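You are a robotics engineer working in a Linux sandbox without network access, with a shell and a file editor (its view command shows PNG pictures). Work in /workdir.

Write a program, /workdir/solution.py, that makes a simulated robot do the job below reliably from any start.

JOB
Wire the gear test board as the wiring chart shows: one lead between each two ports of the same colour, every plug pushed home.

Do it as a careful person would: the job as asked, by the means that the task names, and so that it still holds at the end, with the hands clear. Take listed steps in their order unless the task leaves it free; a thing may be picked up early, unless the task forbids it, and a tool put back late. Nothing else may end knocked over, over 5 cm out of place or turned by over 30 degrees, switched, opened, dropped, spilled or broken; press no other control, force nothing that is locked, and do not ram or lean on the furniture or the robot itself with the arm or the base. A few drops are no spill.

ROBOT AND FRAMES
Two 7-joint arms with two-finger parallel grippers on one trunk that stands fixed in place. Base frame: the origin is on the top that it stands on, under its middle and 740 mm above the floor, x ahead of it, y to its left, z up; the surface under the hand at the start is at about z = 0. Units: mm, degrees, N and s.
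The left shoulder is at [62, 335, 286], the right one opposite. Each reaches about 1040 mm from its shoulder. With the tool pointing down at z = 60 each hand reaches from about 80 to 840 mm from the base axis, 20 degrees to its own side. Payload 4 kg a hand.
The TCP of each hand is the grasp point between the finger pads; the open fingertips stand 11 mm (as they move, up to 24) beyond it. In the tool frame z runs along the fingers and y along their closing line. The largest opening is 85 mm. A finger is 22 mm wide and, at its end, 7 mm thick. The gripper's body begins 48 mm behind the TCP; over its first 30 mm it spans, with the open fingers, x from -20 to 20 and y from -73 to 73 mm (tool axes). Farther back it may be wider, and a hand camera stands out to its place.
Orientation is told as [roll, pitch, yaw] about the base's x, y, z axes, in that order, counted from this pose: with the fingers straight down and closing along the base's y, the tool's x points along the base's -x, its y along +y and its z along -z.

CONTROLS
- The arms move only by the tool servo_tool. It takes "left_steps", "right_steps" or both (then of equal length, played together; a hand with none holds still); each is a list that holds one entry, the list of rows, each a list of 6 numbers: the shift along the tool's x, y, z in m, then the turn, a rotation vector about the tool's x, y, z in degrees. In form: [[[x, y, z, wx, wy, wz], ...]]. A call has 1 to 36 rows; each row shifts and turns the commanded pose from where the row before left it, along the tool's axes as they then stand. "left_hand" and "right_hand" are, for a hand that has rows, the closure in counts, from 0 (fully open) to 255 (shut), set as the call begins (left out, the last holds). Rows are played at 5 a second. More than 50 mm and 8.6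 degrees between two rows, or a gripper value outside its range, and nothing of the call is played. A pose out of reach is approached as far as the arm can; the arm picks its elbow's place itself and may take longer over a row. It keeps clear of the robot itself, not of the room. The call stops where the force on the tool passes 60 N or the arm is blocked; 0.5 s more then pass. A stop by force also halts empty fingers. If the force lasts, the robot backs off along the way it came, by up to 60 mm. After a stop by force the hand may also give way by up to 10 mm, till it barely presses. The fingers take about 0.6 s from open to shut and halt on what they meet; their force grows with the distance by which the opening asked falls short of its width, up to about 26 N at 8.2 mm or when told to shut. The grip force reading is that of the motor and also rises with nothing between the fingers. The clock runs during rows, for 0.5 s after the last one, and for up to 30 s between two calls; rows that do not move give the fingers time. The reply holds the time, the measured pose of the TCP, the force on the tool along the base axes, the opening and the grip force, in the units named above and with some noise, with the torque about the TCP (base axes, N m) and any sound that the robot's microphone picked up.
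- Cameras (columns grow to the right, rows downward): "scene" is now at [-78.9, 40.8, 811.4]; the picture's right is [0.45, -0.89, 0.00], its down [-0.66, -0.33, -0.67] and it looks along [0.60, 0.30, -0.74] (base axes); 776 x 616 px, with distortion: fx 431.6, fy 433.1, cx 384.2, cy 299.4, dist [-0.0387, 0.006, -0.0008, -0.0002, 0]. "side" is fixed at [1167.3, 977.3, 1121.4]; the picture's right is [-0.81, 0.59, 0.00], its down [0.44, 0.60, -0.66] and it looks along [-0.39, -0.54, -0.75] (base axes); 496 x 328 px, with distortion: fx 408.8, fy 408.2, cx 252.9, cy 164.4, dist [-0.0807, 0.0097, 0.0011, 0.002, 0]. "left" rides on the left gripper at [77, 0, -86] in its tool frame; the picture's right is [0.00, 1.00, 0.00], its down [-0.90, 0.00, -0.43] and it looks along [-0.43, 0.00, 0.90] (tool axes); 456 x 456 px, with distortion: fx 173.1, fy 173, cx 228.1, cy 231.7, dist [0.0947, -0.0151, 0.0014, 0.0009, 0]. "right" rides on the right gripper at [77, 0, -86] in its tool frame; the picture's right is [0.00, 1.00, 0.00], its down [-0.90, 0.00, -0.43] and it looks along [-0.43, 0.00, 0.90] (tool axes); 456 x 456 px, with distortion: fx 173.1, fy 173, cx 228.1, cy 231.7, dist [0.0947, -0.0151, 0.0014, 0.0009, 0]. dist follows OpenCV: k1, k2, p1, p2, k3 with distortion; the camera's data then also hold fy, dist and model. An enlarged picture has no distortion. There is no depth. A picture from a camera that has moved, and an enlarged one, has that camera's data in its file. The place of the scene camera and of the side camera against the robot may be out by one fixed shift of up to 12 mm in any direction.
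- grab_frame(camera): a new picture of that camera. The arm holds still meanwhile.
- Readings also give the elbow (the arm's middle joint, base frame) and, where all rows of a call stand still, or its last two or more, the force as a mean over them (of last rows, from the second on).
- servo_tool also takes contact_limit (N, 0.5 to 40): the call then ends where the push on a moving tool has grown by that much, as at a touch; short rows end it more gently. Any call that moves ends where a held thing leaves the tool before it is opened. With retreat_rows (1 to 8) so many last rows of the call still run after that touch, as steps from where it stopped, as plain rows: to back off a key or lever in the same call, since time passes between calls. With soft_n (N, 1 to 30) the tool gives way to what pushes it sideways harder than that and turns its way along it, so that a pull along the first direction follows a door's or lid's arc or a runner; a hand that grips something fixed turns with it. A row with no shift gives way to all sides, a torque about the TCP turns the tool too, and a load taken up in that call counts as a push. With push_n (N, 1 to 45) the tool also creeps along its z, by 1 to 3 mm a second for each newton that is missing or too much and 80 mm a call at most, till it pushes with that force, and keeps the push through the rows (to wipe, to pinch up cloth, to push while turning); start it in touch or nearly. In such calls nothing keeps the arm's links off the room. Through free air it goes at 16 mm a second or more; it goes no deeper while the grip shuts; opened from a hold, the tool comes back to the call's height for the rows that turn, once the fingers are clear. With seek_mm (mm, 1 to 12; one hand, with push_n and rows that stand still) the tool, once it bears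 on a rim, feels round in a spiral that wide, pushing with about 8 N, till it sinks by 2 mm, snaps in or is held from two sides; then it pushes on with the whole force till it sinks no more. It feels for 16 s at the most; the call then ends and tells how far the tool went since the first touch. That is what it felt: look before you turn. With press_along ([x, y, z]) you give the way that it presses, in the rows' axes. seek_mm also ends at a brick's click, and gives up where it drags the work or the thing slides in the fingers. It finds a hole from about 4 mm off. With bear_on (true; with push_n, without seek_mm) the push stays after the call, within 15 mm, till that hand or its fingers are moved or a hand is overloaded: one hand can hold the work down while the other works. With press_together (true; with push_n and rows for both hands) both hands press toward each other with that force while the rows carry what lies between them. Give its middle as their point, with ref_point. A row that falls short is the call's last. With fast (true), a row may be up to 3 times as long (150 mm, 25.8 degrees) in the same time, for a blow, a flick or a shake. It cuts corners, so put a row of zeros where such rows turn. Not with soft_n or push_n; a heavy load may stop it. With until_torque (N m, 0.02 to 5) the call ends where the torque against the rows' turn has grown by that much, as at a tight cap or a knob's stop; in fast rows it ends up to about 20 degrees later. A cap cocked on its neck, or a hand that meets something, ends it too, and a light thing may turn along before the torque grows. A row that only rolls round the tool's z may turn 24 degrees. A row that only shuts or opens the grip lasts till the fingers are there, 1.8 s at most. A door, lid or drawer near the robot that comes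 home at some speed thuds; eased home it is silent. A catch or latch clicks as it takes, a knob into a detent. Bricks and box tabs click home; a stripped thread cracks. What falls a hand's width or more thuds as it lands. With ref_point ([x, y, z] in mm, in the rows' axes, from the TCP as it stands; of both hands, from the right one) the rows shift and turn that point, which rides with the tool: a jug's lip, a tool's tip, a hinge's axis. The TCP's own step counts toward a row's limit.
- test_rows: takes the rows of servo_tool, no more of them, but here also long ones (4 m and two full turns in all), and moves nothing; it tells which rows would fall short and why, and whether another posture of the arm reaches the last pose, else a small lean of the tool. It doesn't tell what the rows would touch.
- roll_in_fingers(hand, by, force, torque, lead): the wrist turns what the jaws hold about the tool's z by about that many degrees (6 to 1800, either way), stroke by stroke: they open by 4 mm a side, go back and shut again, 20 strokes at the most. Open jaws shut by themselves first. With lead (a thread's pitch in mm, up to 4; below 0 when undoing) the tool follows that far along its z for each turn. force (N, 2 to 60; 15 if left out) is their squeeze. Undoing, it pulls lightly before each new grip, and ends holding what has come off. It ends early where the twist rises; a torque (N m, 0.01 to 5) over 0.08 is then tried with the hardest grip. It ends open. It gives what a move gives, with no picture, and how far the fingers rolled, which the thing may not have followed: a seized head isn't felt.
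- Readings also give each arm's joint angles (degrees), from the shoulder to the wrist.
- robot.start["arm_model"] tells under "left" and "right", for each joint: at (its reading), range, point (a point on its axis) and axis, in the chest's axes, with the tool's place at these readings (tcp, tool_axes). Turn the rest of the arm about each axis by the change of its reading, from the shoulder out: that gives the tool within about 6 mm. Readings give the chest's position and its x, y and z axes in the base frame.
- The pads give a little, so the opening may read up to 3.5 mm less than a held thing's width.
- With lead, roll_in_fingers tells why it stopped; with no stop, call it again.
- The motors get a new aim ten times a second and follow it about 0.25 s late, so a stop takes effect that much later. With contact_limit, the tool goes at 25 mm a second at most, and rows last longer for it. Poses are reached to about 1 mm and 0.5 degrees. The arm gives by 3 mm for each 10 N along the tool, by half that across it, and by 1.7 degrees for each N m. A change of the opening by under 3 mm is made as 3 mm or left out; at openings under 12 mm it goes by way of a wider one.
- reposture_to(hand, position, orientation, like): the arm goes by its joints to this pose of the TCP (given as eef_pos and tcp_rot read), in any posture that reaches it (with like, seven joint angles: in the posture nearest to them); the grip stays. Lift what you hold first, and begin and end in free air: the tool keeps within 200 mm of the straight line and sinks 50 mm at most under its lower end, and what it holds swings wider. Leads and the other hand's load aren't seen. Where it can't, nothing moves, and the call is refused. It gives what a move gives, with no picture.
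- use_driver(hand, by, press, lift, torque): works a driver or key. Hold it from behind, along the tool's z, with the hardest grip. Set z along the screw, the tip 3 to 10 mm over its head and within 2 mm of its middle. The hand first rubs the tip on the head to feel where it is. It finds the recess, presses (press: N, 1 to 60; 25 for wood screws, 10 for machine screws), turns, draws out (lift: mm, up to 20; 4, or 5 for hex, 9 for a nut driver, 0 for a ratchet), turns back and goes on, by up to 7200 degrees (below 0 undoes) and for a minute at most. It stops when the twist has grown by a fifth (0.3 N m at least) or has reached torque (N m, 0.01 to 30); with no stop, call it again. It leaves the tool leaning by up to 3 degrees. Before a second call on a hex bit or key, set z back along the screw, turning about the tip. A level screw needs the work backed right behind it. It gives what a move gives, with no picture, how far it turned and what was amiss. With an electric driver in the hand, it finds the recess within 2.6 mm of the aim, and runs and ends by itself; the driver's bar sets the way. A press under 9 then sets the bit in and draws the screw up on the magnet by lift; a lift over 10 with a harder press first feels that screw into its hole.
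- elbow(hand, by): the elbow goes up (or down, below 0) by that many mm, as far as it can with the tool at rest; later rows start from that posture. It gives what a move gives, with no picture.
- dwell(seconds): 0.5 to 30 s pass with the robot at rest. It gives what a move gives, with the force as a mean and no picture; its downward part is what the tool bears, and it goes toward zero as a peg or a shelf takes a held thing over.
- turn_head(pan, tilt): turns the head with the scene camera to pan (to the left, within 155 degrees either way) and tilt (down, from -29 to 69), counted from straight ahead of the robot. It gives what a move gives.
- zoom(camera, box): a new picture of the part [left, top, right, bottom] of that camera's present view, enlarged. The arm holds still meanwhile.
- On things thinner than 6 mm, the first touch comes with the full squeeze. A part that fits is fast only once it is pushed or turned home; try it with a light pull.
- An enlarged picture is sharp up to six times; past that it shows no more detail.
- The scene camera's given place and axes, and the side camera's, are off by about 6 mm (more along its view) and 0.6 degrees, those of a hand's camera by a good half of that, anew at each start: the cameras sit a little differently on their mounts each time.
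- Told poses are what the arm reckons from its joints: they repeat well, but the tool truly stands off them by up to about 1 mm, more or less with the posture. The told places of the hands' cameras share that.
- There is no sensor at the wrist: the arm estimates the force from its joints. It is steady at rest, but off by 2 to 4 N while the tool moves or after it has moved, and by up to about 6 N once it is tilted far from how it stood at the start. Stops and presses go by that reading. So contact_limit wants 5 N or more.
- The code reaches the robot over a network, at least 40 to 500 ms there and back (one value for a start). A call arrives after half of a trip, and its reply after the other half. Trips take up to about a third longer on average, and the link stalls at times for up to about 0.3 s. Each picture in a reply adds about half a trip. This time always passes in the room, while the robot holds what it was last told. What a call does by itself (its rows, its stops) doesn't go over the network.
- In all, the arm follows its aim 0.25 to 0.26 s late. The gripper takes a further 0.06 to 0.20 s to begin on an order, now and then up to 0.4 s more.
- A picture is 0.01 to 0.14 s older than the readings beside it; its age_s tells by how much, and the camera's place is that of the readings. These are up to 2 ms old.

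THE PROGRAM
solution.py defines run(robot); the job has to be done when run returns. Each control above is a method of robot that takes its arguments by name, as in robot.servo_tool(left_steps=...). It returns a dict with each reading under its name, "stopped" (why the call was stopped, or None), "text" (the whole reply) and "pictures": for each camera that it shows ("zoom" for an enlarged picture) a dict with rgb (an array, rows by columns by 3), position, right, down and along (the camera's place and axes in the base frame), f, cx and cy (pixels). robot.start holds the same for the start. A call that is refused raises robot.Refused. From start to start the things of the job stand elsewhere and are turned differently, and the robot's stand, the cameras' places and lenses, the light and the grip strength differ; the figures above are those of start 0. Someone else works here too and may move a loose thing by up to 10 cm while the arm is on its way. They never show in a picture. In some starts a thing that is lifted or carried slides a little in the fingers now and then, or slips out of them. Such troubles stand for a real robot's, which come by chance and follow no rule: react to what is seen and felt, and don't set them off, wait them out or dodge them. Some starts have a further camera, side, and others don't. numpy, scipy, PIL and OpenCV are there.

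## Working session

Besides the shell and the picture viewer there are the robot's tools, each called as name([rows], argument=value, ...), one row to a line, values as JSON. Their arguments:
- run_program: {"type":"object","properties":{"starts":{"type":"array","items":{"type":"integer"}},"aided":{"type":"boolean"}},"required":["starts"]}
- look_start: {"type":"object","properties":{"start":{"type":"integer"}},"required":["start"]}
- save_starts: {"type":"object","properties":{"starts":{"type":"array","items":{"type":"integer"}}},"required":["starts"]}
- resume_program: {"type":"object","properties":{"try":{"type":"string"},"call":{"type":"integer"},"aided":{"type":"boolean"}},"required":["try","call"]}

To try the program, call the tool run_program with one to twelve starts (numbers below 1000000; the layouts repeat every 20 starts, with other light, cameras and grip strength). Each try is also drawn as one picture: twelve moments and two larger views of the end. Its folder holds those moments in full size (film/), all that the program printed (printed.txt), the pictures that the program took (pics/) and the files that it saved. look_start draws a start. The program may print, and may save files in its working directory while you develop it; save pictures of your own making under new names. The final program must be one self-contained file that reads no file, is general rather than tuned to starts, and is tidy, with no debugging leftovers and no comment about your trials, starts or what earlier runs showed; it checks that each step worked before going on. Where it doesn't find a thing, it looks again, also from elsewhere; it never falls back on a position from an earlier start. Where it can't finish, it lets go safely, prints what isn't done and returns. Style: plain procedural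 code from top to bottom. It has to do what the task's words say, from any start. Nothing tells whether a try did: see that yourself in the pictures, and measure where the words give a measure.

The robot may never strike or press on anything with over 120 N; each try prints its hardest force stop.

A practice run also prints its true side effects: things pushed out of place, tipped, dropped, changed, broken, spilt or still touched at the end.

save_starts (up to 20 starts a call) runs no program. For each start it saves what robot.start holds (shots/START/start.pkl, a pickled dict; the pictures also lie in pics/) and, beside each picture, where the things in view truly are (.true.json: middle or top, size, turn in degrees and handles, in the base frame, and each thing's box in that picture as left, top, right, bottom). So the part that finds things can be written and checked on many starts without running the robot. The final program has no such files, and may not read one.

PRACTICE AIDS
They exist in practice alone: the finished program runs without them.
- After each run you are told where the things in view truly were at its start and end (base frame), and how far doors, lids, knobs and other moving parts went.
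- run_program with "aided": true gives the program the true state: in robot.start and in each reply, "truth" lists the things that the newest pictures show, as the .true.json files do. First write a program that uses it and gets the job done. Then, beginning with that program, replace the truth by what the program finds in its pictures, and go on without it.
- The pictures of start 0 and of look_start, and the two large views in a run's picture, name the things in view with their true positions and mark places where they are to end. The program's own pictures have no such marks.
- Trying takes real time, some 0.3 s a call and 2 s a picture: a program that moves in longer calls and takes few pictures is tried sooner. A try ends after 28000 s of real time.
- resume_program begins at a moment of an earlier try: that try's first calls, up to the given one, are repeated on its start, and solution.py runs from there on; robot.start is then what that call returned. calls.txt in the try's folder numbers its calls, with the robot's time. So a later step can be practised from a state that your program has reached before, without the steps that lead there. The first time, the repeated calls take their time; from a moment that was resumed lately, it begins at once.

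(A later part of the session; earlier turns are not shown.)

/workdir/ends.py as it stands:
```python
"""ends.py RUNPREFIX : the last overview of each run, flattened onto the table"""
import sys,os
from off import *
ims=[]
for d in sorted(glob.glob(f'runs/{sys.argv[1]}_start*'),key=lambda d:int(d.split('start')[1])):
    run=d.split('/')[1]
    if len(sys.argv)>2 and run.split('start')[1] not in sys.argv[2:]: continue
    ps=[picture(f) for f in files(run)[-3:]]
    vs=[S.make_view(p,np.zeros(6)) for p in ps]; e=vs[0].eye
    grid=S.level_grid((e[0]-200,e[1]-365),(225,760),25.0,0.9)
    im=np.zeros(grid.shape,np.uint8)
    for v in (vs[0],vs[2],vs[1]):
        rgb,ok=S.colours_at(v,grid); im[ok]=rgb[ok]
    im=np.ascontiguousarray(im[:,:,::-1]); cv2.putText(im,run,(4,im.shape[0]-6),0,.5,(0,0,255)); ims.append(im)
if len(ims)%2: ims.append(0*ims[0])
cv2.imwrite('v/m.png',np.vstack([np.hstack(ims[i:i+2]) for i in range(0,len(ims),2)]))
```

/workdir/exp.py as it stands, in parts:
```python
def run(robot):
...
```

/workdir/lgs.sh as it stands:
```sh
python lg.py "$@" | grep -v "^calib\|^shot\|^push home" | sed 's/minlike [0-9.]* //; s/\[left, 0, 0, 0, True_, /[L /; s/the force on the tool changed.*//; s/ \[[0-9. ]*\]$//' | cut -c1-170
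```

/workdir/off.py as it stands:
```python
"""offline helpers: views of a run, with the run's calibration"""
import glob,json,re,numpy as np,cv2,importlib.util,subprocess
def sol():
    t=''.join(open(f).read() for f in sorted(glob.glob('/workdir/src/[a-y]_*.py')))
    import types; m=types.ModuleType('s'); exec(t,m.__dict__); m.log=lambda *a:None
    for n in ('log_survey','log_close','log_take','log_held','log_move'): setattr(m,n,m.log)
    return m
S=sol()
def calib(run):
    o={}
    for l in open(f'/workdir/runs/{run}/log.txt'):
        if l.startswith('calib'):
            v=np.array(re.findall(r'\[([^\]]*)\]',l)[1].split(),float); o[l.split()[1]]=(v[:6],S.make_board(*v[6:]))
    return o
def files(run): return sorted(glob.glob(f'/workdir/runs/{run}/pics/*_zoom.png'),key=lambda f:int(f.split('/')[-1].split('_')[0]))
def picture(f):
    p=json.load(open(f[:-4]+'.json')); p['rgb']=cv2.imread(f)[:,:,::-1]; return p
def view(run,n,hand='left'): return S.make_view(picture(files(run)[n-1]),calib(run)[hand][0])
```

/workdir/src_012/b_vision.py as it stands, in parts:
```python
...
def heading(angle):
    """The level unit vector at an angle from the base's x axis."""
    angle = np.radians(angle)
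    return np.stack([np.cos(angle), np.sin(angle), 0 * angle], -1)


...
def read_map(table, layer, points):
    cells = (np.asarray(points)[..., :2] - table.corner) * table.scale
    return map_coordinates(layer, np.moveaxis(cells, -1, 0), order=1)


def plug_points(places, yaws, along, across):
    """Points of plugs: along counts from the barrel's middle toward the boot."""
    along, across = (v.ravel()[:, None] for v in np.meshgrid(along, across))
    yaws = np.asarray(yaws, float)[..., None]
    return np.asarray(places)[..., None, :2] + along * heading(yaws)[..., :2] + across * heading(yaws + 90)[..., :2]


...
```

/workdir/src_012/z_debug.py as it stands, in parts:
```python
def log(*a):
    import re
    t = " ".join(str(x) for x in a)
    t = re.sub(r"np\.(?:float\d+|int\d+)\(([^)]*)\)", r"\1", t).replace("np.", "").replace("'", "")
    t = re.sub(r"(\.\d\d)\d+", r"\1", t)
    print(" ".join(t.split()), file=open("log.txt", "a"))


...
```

View /workdir/v/m.png

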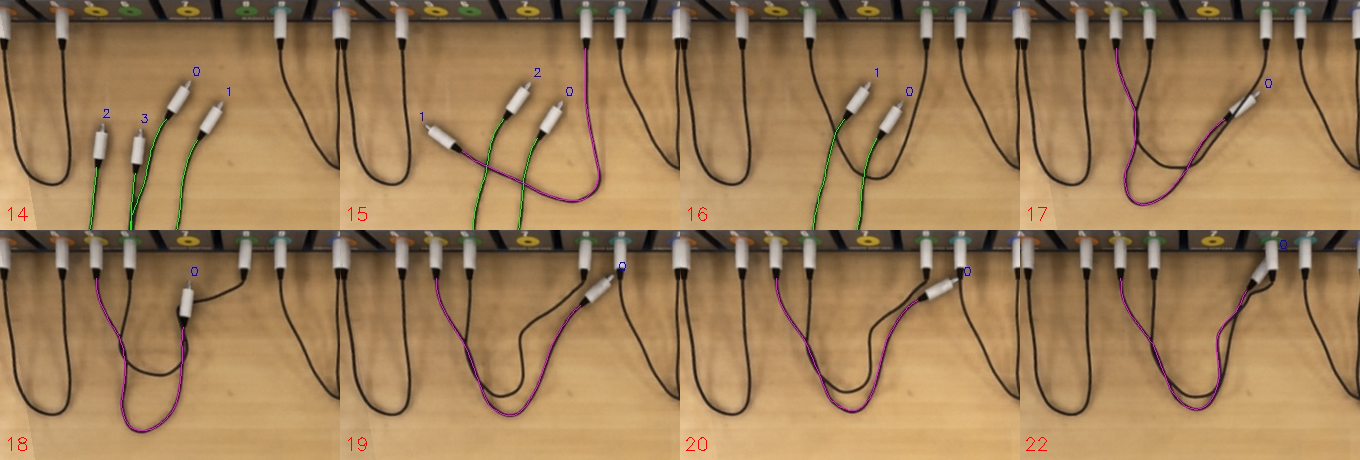

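```bash
cd /workdir && cat > takes.py <<'E'
import sys,glob,re
for d in sorted(sum([glob.glob(f'runs/{p}_start*') for p in sys.argv[1:]],[])):
    L=[l.rstrip() for l in open(d+'/log.txt')]; out=[]
    for i,l in enumerate(L):
        if l.startswith('wire'): port=l.split()[1]
        if l.startswith('close'): shot=l.split()[1]
        m=re.match(r'take c([\d.]+) st(-?\d+) op(\d+)( direct)?( beside)? touch (-?[\d.]+) floor (-?[\d.]+) width ([\d.]+)',l)
        if l.startswith('take failed'): out.append(f'p{port}#{shot} FAIL{l.split()[-1]}')
        if not m: continue
        c,st=float(m[1]),int(m[2]); res=''
        for k in L[i+1:]:
            if k.startswith(('take','SURVEY')): break
            if 'stopped in' in k and re.search(r'goal \[.*?, .*?, 75.0\]',k): res+='!'
            if k.startswith('push'): res+=k.split()[1][0].upper()
            if k.startswith('put down'): res+='d'
        if m[4] and res=='H' and c<2.5: continue
        if not m[4] and 3<=c<3.6 and res=='d' and st<12: continue
        out.append(f"p{port}#{shot} c{c:.0f} st{st}{'D'*bool(m[4])}{'b'*bool(m[5])} t{float(m[6])-float(m[7]):.0f} w{m[8]} {res}")
    if out: print(d[5:].replace('_start','/'),' | '.join(out))
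E
python takes.py 012 015 019
```

```text
012/0 p11#89 c7 st28 t3 w5.7 d
012/1 p5#75 c1 st11D t0 w10.8 SS | p7#85 c2 st5D t0 w10.8 HS | p11#95 c0 st5D t0 w10.8 HS
012/2 p6#70 c4 st22 t0 w7.2 d | p11#95 c2 st11Db t3 w10.8 d | p11#101 c5 st28 t3 w2.4 !d | p11#102 c8 st-10b t3 w10.8 d
012/3 p1#41 c2 st5D t0 w10.8 H | p4#67 c3 st3D t-0 w10.8 H | p9#87 c3 st67 t0 w1.9 d
012/8 p9#71 c5 st22 t0 w10.8 d | p9#72 c4 st22 t0 w10.8 d | p9#77 c7 st28 t3 w6.5 d
015/25 p14#90 c2 st9D t-0 w10.8 d
015/26 p2#41 FAIL9.6 | p5#55 c2 st9Db t3 w10.8 d | p5#57 c6 st28 t3 w6.1 d | p11#98 c7 st28 t3 w1.1 d
015/27 p14#70 c3 st1Db t3 w10.9 H | p11#90 c8 st22 t0 w7.6 d
015/29 p6#70 c8 st28 t0 w6.7 d | p14#86 c2 st51 t0 w1.7 d
015/30 p2#74 c2 st5D t-0 w10.9 H | p3#79 c4 st5Db t3 w10.9 d
015/33 p11#70 c8 st28 t0 w6.5 !d | p11#75 c6 st22 t4 w6.8 d | p11#80 c5 st-15b t0 w10.9 d | p12#96 c1 st51 t0 w1.5 d
015/34 p15#30 c0 st5D t0 w10.9 d | p5#71 c3 st5Db t0 w10.9 SS | p11#102 c2 st7Db t3 w10.9 d
015/35 p2#41 c2 st5D t-0 w10.8 H | p1#52 c2 st5D t-0 w10.8 d | p13#78 c5 st22 t0 w10.8 d | p9#93 c2 st5D t-0 w10.8 H | p8#103 c0 st5D t0 w10.8 d
019/36 p3#71 c2 st5D t-0 w10.7 H | p11#91 c8 st28 t0 w6.1 d
019/37 p5#90 c8 st28 t0 w6.4 d | p5#95 c6 st22 t3 w10.8 !d | p5#96 c2 st5Db t0 w10.0 !!d | p5#97 c6 st28 t3 w6.8 d
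019/38 p14#91 c5 st28 t0 w6.3 d
019/39 p1#30 FAIL5.3 | p6#94 c8 st28 t0 w5.9 d | p6#95 c3 st5Db t-0 w11.2 !d | p6#97 c3 st7Db t0 w11.2 !d | p6#102 c4 st11Db t0 w10.9 d | p6#108 c6 st28 t0 w2.3 !d | p6#109 c7 st28 t-0 w1.7 !d | p6#114 c7 st43 t0 w2.3 !d | p6#121 c1 st43 t0 w2.3 !d
019/40 p11#89 c9 st28 t3 w2.7 !d
019/43 p1#41 c2 st5D t-0 w10.8 SSd | p12#60 c2 st5D t-0 w10.8 H | p4#75 c3 st3D t-0 w10.8 H | p9#95 c3 st83 t0 w2.0 d | p10#104 FAIL7.4
019/48 p9#71 c5 st22 t0 w10.8 d | p7#77 c7 st28 t3 w6.0 d
019/54 p5#65 c6 st28 t3 w6.7 d
019/55 p2#41 c3 st9D t-1 w10.8 H | p13#72 c4 st22 t0 w7.6 d | p9#87 c2 st5D t-1 w10.8 H | p8#97 c0 st5D t0 w10.8 Jd
```

```bash
cd /workdir && sh lgs.sh 019_start43 | tail -32; python ends.py 019 37 42 43 48
```

```text
close 36 [([0.1, -0.1], -5, 1.48)]
take c0.0 st5 op21 direct touch 0.3 floor 0.3 width 10.8
held dip -0.9 nose -1.0 aside 0.6
SURVEY 6 shot 40 t 369.3 plugs 11 seated 5 leads [(0,1,-4),(2,3,-4),(8,9,-4),(4,5,-4),(6,7,1)] tails [(1,10,[3.0,40.0])] 
wire 1 [705. 52. 6.] -76 [left, 0, 6, 0, True_, 1.49]
close 41 [([0.4, -0.5], -4, 1.49)]
take c1.5 st5 op16 direct touch -0.7 floor -0.5 width 10.8
held dip -0.2 nose -1.5 aside -0.3
push short [-0.4 3. ] 11.5:0(-0.2,0.7) 9.8:0(-0.2,0.4) 9.0:1(-0.2,-0.0) 7.8:3(0.3,0.3) 7.0:5(0.7,0.4) 6.6:8(0.4,0.5) 5.2:11(0.1,0.3) 4.8:13(0.2,0.5) 4.5:16(0.3,0.5) 3.9:1
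check 1 46 2.40
grip in port, width 6.8
push short [-2.2 -2.3] 6.2:3(0.0,-0.3) 6.1:7(0.1,0.1) 6.1:10(0.1,0.3) 5.9:14(0.5,0.4) 5.8:18(0.8,0.8) 5.7:21(1.0,1.3) 5.4:24(1.7,1.1) 5.2:27(1.9,0.8) 5.0:30(1.9,0.8) 4.8:
grip in port, width 10.8
pull 0.6 4 10.8
pull 0.8 9 10.8
pull 0.9 13 10.8
pull 1.2 18 10.8
pull 16.0 -1 10.8
pull 18.4 0 10.8
pull 20.9 0 10.8
pull 24.4 -0 10.8
put down [619. 19. 6.] 0
SURVEY 16 shot 94 t 938.6 plugs 2 seated 14 leads [(0,1,1)] tails [] 
wire 9 [667. 508. 6.] -1 [L -0.57]
close 95 [([-0.5, -1.1], 0, 1.39), ([8.5, 10.9], 5, 1.42)]
take c3.4 st83 op16 touch -0.4 floor -0.4 width 2.0 [750. 506. 3.] -10 [left, 0, 0, -9, False, 3.96]
put down [678. 377. 6.] 0
SURVEY 18 shot 103 t 1027.0 plugs 1 seated 15 leads [] tails [(10,0,[4.0,40.0])] 
wire 10 [678. 517. 6.] -45 [L -0.43]
close 104 [([-0.0, 0.4], 0, 1.48)]
take failed, touch 7.4
SURVEY 20 shot 115 t 1096.0 plugs 0 seated 16 leads [] tails [] 
```

View /workdir/v/m.png

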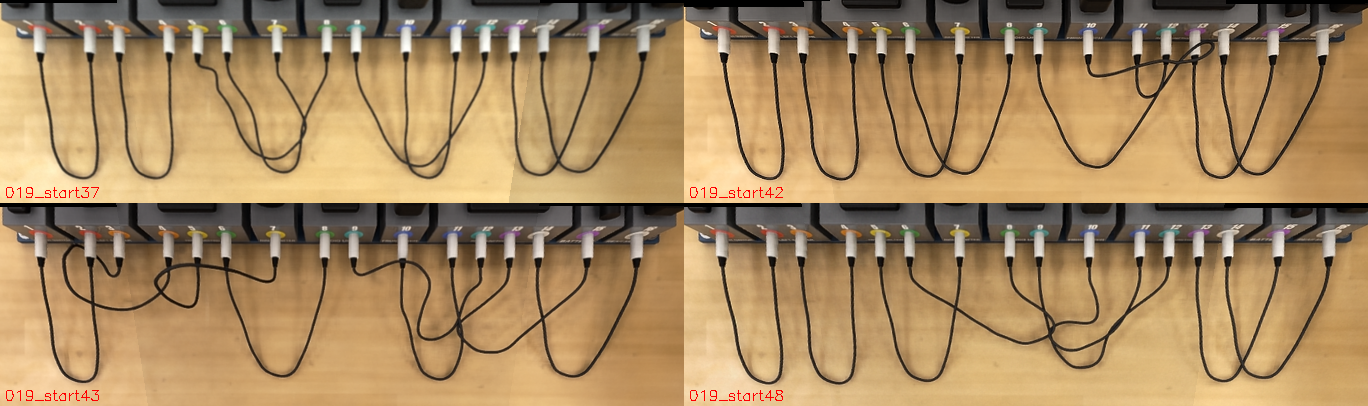

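```bash
cd /workdir && python - <<'E'
import cv2,numpy as np
def crop(run,n,y0,y1):
    im=cv2.imread(f'runs/{run}/s{n:02d}.jpg')[:260,y0:y1].copy(); cv2.putText(im,run[-2:]+'/'+str(n),(4,250),0,.6,(0,0,255)); return im
a=[crop('019_start43',n,130,470) for n in (5,6,7,13)]
b=[crop('019_start43',n,230,570) for n in (14,15)]+[crop('019_start42',n,480,820) for n in (16,17)]
cv2.imwrite('v/m.png',np.vstack([np.hstack(a),np.hstack(b)]))
E
sh lgs.sh 019_start43 12 15 | grep -v held; sh lgs.sh 019_start42 14 16 | grep -v held
```

```text
SURVEY 12 shot 74 t 749.5 plugs 6 seated 10 leads [(3,4,-4),(0,1,-4),(2,5,1)] tails [] 
wire 4 [709. 164. 6.] -5 [left, 0, -11, 0, True_, 2.74]
close 75 [([3.7, 38.9], 0, 1.48), ([0.0, 0.2], -3, 1.49)]
take c2.6 st3 op16 direct touch -0.8 floor -0.3 width 10.8
SURVEY 13 shot 79 t 799.0 plugs 5 seated 11 leads [(1,2,-4),(3,4,0)] tails [(6,0,[4.0,40.0])] 
wire 6 [699. 221. 6.] -70 [L -0.30]
close 80 [([0.0, -0.1], -1, 1.49), ([-5.2, 27.5], 58, 1.41)]
take c0.0 st5 op21 direct touch -0.4 floor -0.4 width 10.8
SURVEY 14 shot 84 t 846.5 plugs 4 seated 12 leads [(0,1,-4),(2,3,1)] tails [] 
wire 7 [702. 284. 6.] -13 [L -0.30]
close 85 [([-8.7, -36.5], 3, 1.47), ([0.2, 0.7], 2, 1.48)]
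take c0.0 st5 op21 direct touch -0.4 floor -0.4 width 10.8
SURVEY 15 shot 89 t 892.4 plugs 3 seated 13 leads [(0,1,0)] tails [(5,2,[4.0,40.0])] 
wire 5 [669. 225. 6.] 56 [L -0.71]
close 90 [([-0.6, 0.5], 1, 1.35)]
take c2.0 st11 op16 direct beside touch -0.2 floor -0.4 width 10.8
SURVEY 14 shot 79 t 568.7 plugs 3 seated 13 leads [(0,2,-4)] tails [(10,1,[4.0,40.0])] 
wire 10 [634. 450. 6.] -45 [L -1.0]
close 80 [([-0.4, 0.2], 2, 1.49)]
take c0.0 st5 op21 direct touch 1.0 floor 1.0 width 10.8
SURVEY 15 shot 84 t 601.8 plugs 2 seated 14 leads [(0,1,-4)] tails [] 
wire 8 [690. 338. 6.] 4 [L -0.51]
close 85 [([-2.2, 36.7], -1, 1.46), ([0.5, -1.1], -2, 1.5)]
take c0.0 st5 op21 direct touch 0.9 floor 0.9 width 10.8
SURVEY 16 shot 89 t 639.2 plugs 1 seated 15 leads [] tails [(11,0,[5.0,40.0])] 
wire 11 [673. 392. 6.] -55 [L -0.76]
close 90 [([-0.4, -0.9], 4, 1.33)]
take c1.5 st11 op21 direct beside touch 4.2 floor 0.9 width 10.8
```

View /workdir/v/m.png

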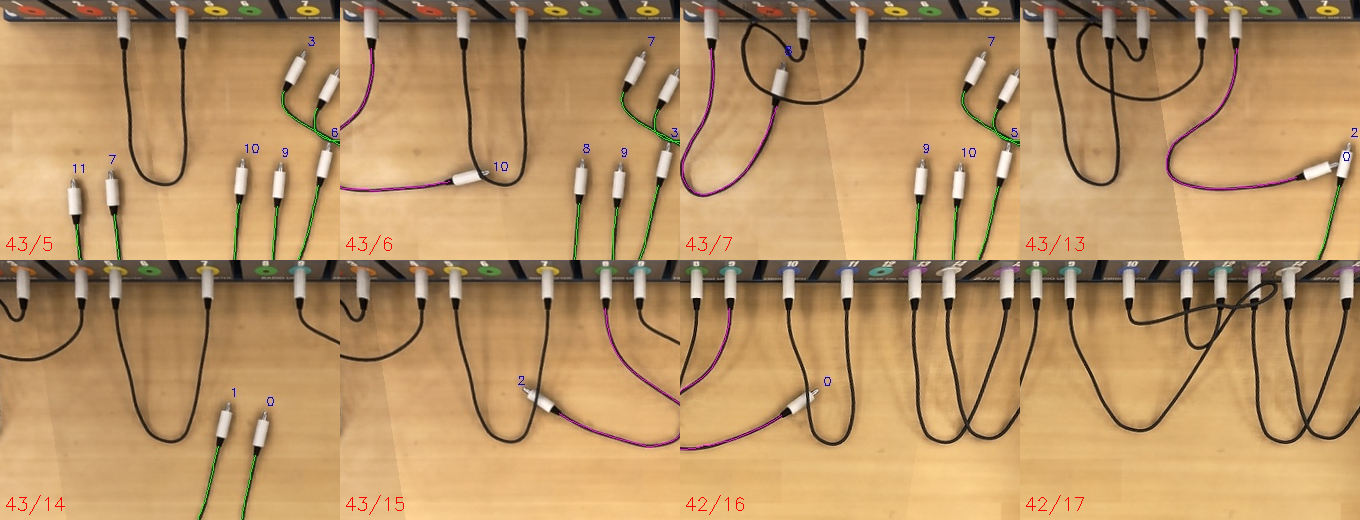

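```bash
cd /workdir && cat > cov.py <<'E'
from off import *
import types,sys
n=0; hits=[]; margins=[]
for d in sorted(glob.glob('runs/015_*')+glob.glob('runs/019_*')):
    L=open(d+'/log.txt').read().split('\n')
    for i,l in enumerate(L):
        if l.startswith('SURVEY'):
            for m in re.finditer(r'\((\d+), \d+, \[(-?[\d.]+), (-?[\d.]+)\]\)',l):
                margins.append((float(m[3])-float(m[2]),d[5:],l.split()[1],m[2],m[3]))
        if l.startswith('wire'): yaw=float(re.search(r'\] (-?\d+)',l)[1])
        if l.startswith('close'):
            shot=int(l.split()[1]); c=eval(l.split(' ',2)[2])
            c=[x for x in c if np.hypot(*x[0])<12 and abs(x[1])<35]
            if len(c)!=1: continue
            im=cv2.imread(f'{d}/c{shot:03d}.jpg')/255.
            t=types.SimpleNamespace(corner=np.array([-65.,-65.]),scale=3.0)
            y=yaw+c[0][1]; seen=np.append(c[0][0],5.5)-2.0*S.heading(y)
            cov=[a for a in range(-33,9) if (S.read_map(t,im[...,0],S.plug_points(seen,y,[a-1,a,a+1],np.arange(-5,5.1)))>0.6).sum()>6]
            n+=1
            if cov: hits.append((d,shot,max(cov),len(cov),im,seen,y))
print(n,len(hits)); print(sorted(margins)[:8])
ims=[]
for d,shot,a,k,im,seen,y in hits:
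    g=S.plug_points(seen,y,np.arange(-45,45,0.75),np.arange(-24,24,0.75))
    o=np.stack([S.read_map(t,im[...,c],g).reshape(64,120) for c in range(3)],-1)
    o=np.ascontiguousarray((o*255).astype(np.uint8)); cv2.putText(o,f'{d[-2:]}#{shot} {a}',(1,10),0,.35,(255,255,255)); ims.append(cv2.copyMakeBorder(o,1,1,1,1,0,value=(90,90,90)))
while len(ims)%10: ims.append(0*ims[0])
cv2.imwrite('v/m.png',np.vstack([np.hstack(ims[i:i+10]) for i in range(0,len(ims),10)]))
E
python cov.py
```

```text
409 45
[(0.0, '015_start25', '10', '6.0', '6.0'), (1.0, '019_start38', '14', '5.0', '6.0'), (1.0, '019_start55', '4', '4.0', '5.0'), (3.0, '015_start26', '15', '5.0', '8.0'), (3.0, '015_start35', '4', '3.0', '6.0'), (4.0, '015_start35', '2', '3.0', '7.0'), (4.0, '019_start55', '2', '4.0', '8.0'), (5.0, '015_start32', '14', '3.0', '8.0')]
```

View /workdir/v/m.png

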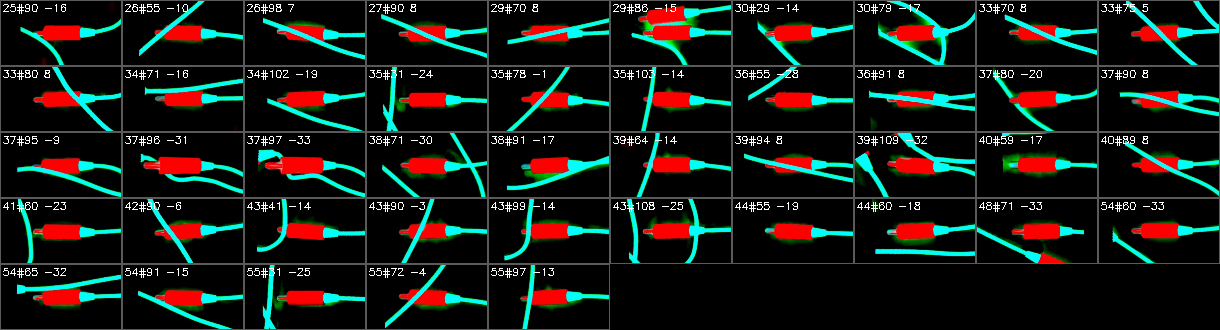

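```bash
cd /workdir && ls && wc -l src/*.py && cat src/a_head.py
```

```text
base.py
body.py
build.py
cov.py
dev.py
ed.py
ends.py
exp
exp.py
exp_a.py
exp_base1.py
lg.py
lgs.sh
mkexp.py
mont.py
off.py
pics
port.py
pushes.py
ringfit.py
runs
shots
shots.py
solution.py
src
src_010
src_012
start0
surv.py
takes.py
tv.py
v
   52 src/a_head.py
  267 src/b_vision.py
  203 src/c_motion.py
  204 src/d_survey.py
  507 src/e_handle.py
   55 src/z_debug.py
 1288 total
"""Wire the gear test board: one lead between each two ports of the same colour.

Lengths are in mm, angles in degrees, places in the robot's base frame.
"""
import itertools
from collections import Counter
from types import SimpleNamespace

import cv2
import numpy as np
from scipy.ndimage import map_coordinates
from scipy.optimize import least_squares, minimize
from scipy.spatial.distance import cdist
from scipy.spatial.transform import Rotation

# The board: its ports stand in one row on an upright face that looks away from the robot.
PORT_SPACING = np.array([0, 55, 87, 142, 174, 206, 261, 316, 348, 403, 458, 490, 522, 554, 609, 664.0])
PORT_HEIGHT = 30.0
RING_RADIUS = 10.6
MECH_PORT, MECH_ROLL = 15, 22.0  # the rear mech stands over this port; the hand gets by it rolled to the side

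# A lead: pin, white barrel and black boot at either end of a black cable.
PLUG_RADIUS = 5.5
BARREL_HALF = 13.0
PLUG_HALF = 23.0
SEAT_GAP = 0.6  # between the face and the barrel of a plug that is home
CABLE_RADIUS = 1.5
CABLE_LENGTH = 290.0
UNTRACED = 40.0  # the cost of pairing two ends between which no cable was traced

# The robot.
HANDS = ("left", "right")
SHOULDER = {"left": np.array([62.0, 335.0, 286.0]), "right": np.array([62.0, -335.0, 286.0])}
UPPER_ARM, FOREARM, WRIST_TO_TCP = 421.0, 314.4, 309.5
JOINT_STIFFNESS = np.array([3750.0] * 4 + [237.0] * 3)  # N m per radian
FINGERTIP = 23.8  # how far the nearly shut fingers reach beyond the TCP
FINGER_HALF, FINGER_THICKNESS = 11.0, 7.0
FINGER_SLOPE = 0.06  # the fingertips stay more than this far below the middle of a hand camera's picture
CAMERA_PLACE = np.array([77.0, 0.0, -86.0])
CAMERA_AXES = np.array([[0.0, 1.0, 0.0], [-0.903, 0.0, -0.43], [-0.43, 0.0, 0.903]]).T
# The hand's outline: the corners of its cross-sections (tool z, half width in x, in y), its camera and its rear box.
HAND_OUTLINE = np.array(
    [(i * x, j * y, z) for i in (-1, 1) for j in (-1, 0, 1) for z, x, y in
     ((22, 11, 20), (-10, 13, 38), (-48, 17, 66), (-78, 21, 66), (-102, 38, 38), (-170, 38, 38), (-220, 60, 60))]
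    + [CAMERA_PLACE + corner for corner in itertools.product((-25, 25), repeat=3)]
    + list(itertools.product([-56], (-22, 0, 22), (-84, -123))))

LOOK_HEIGHT = 120.0  # of the TCP, for a close look and for moves with the hand empty
CARRY_HEIGHT = 75.0
FIRM_PUSH = 28.0  # N

UP = np.array([0.0, 0.0, 1.0])
```

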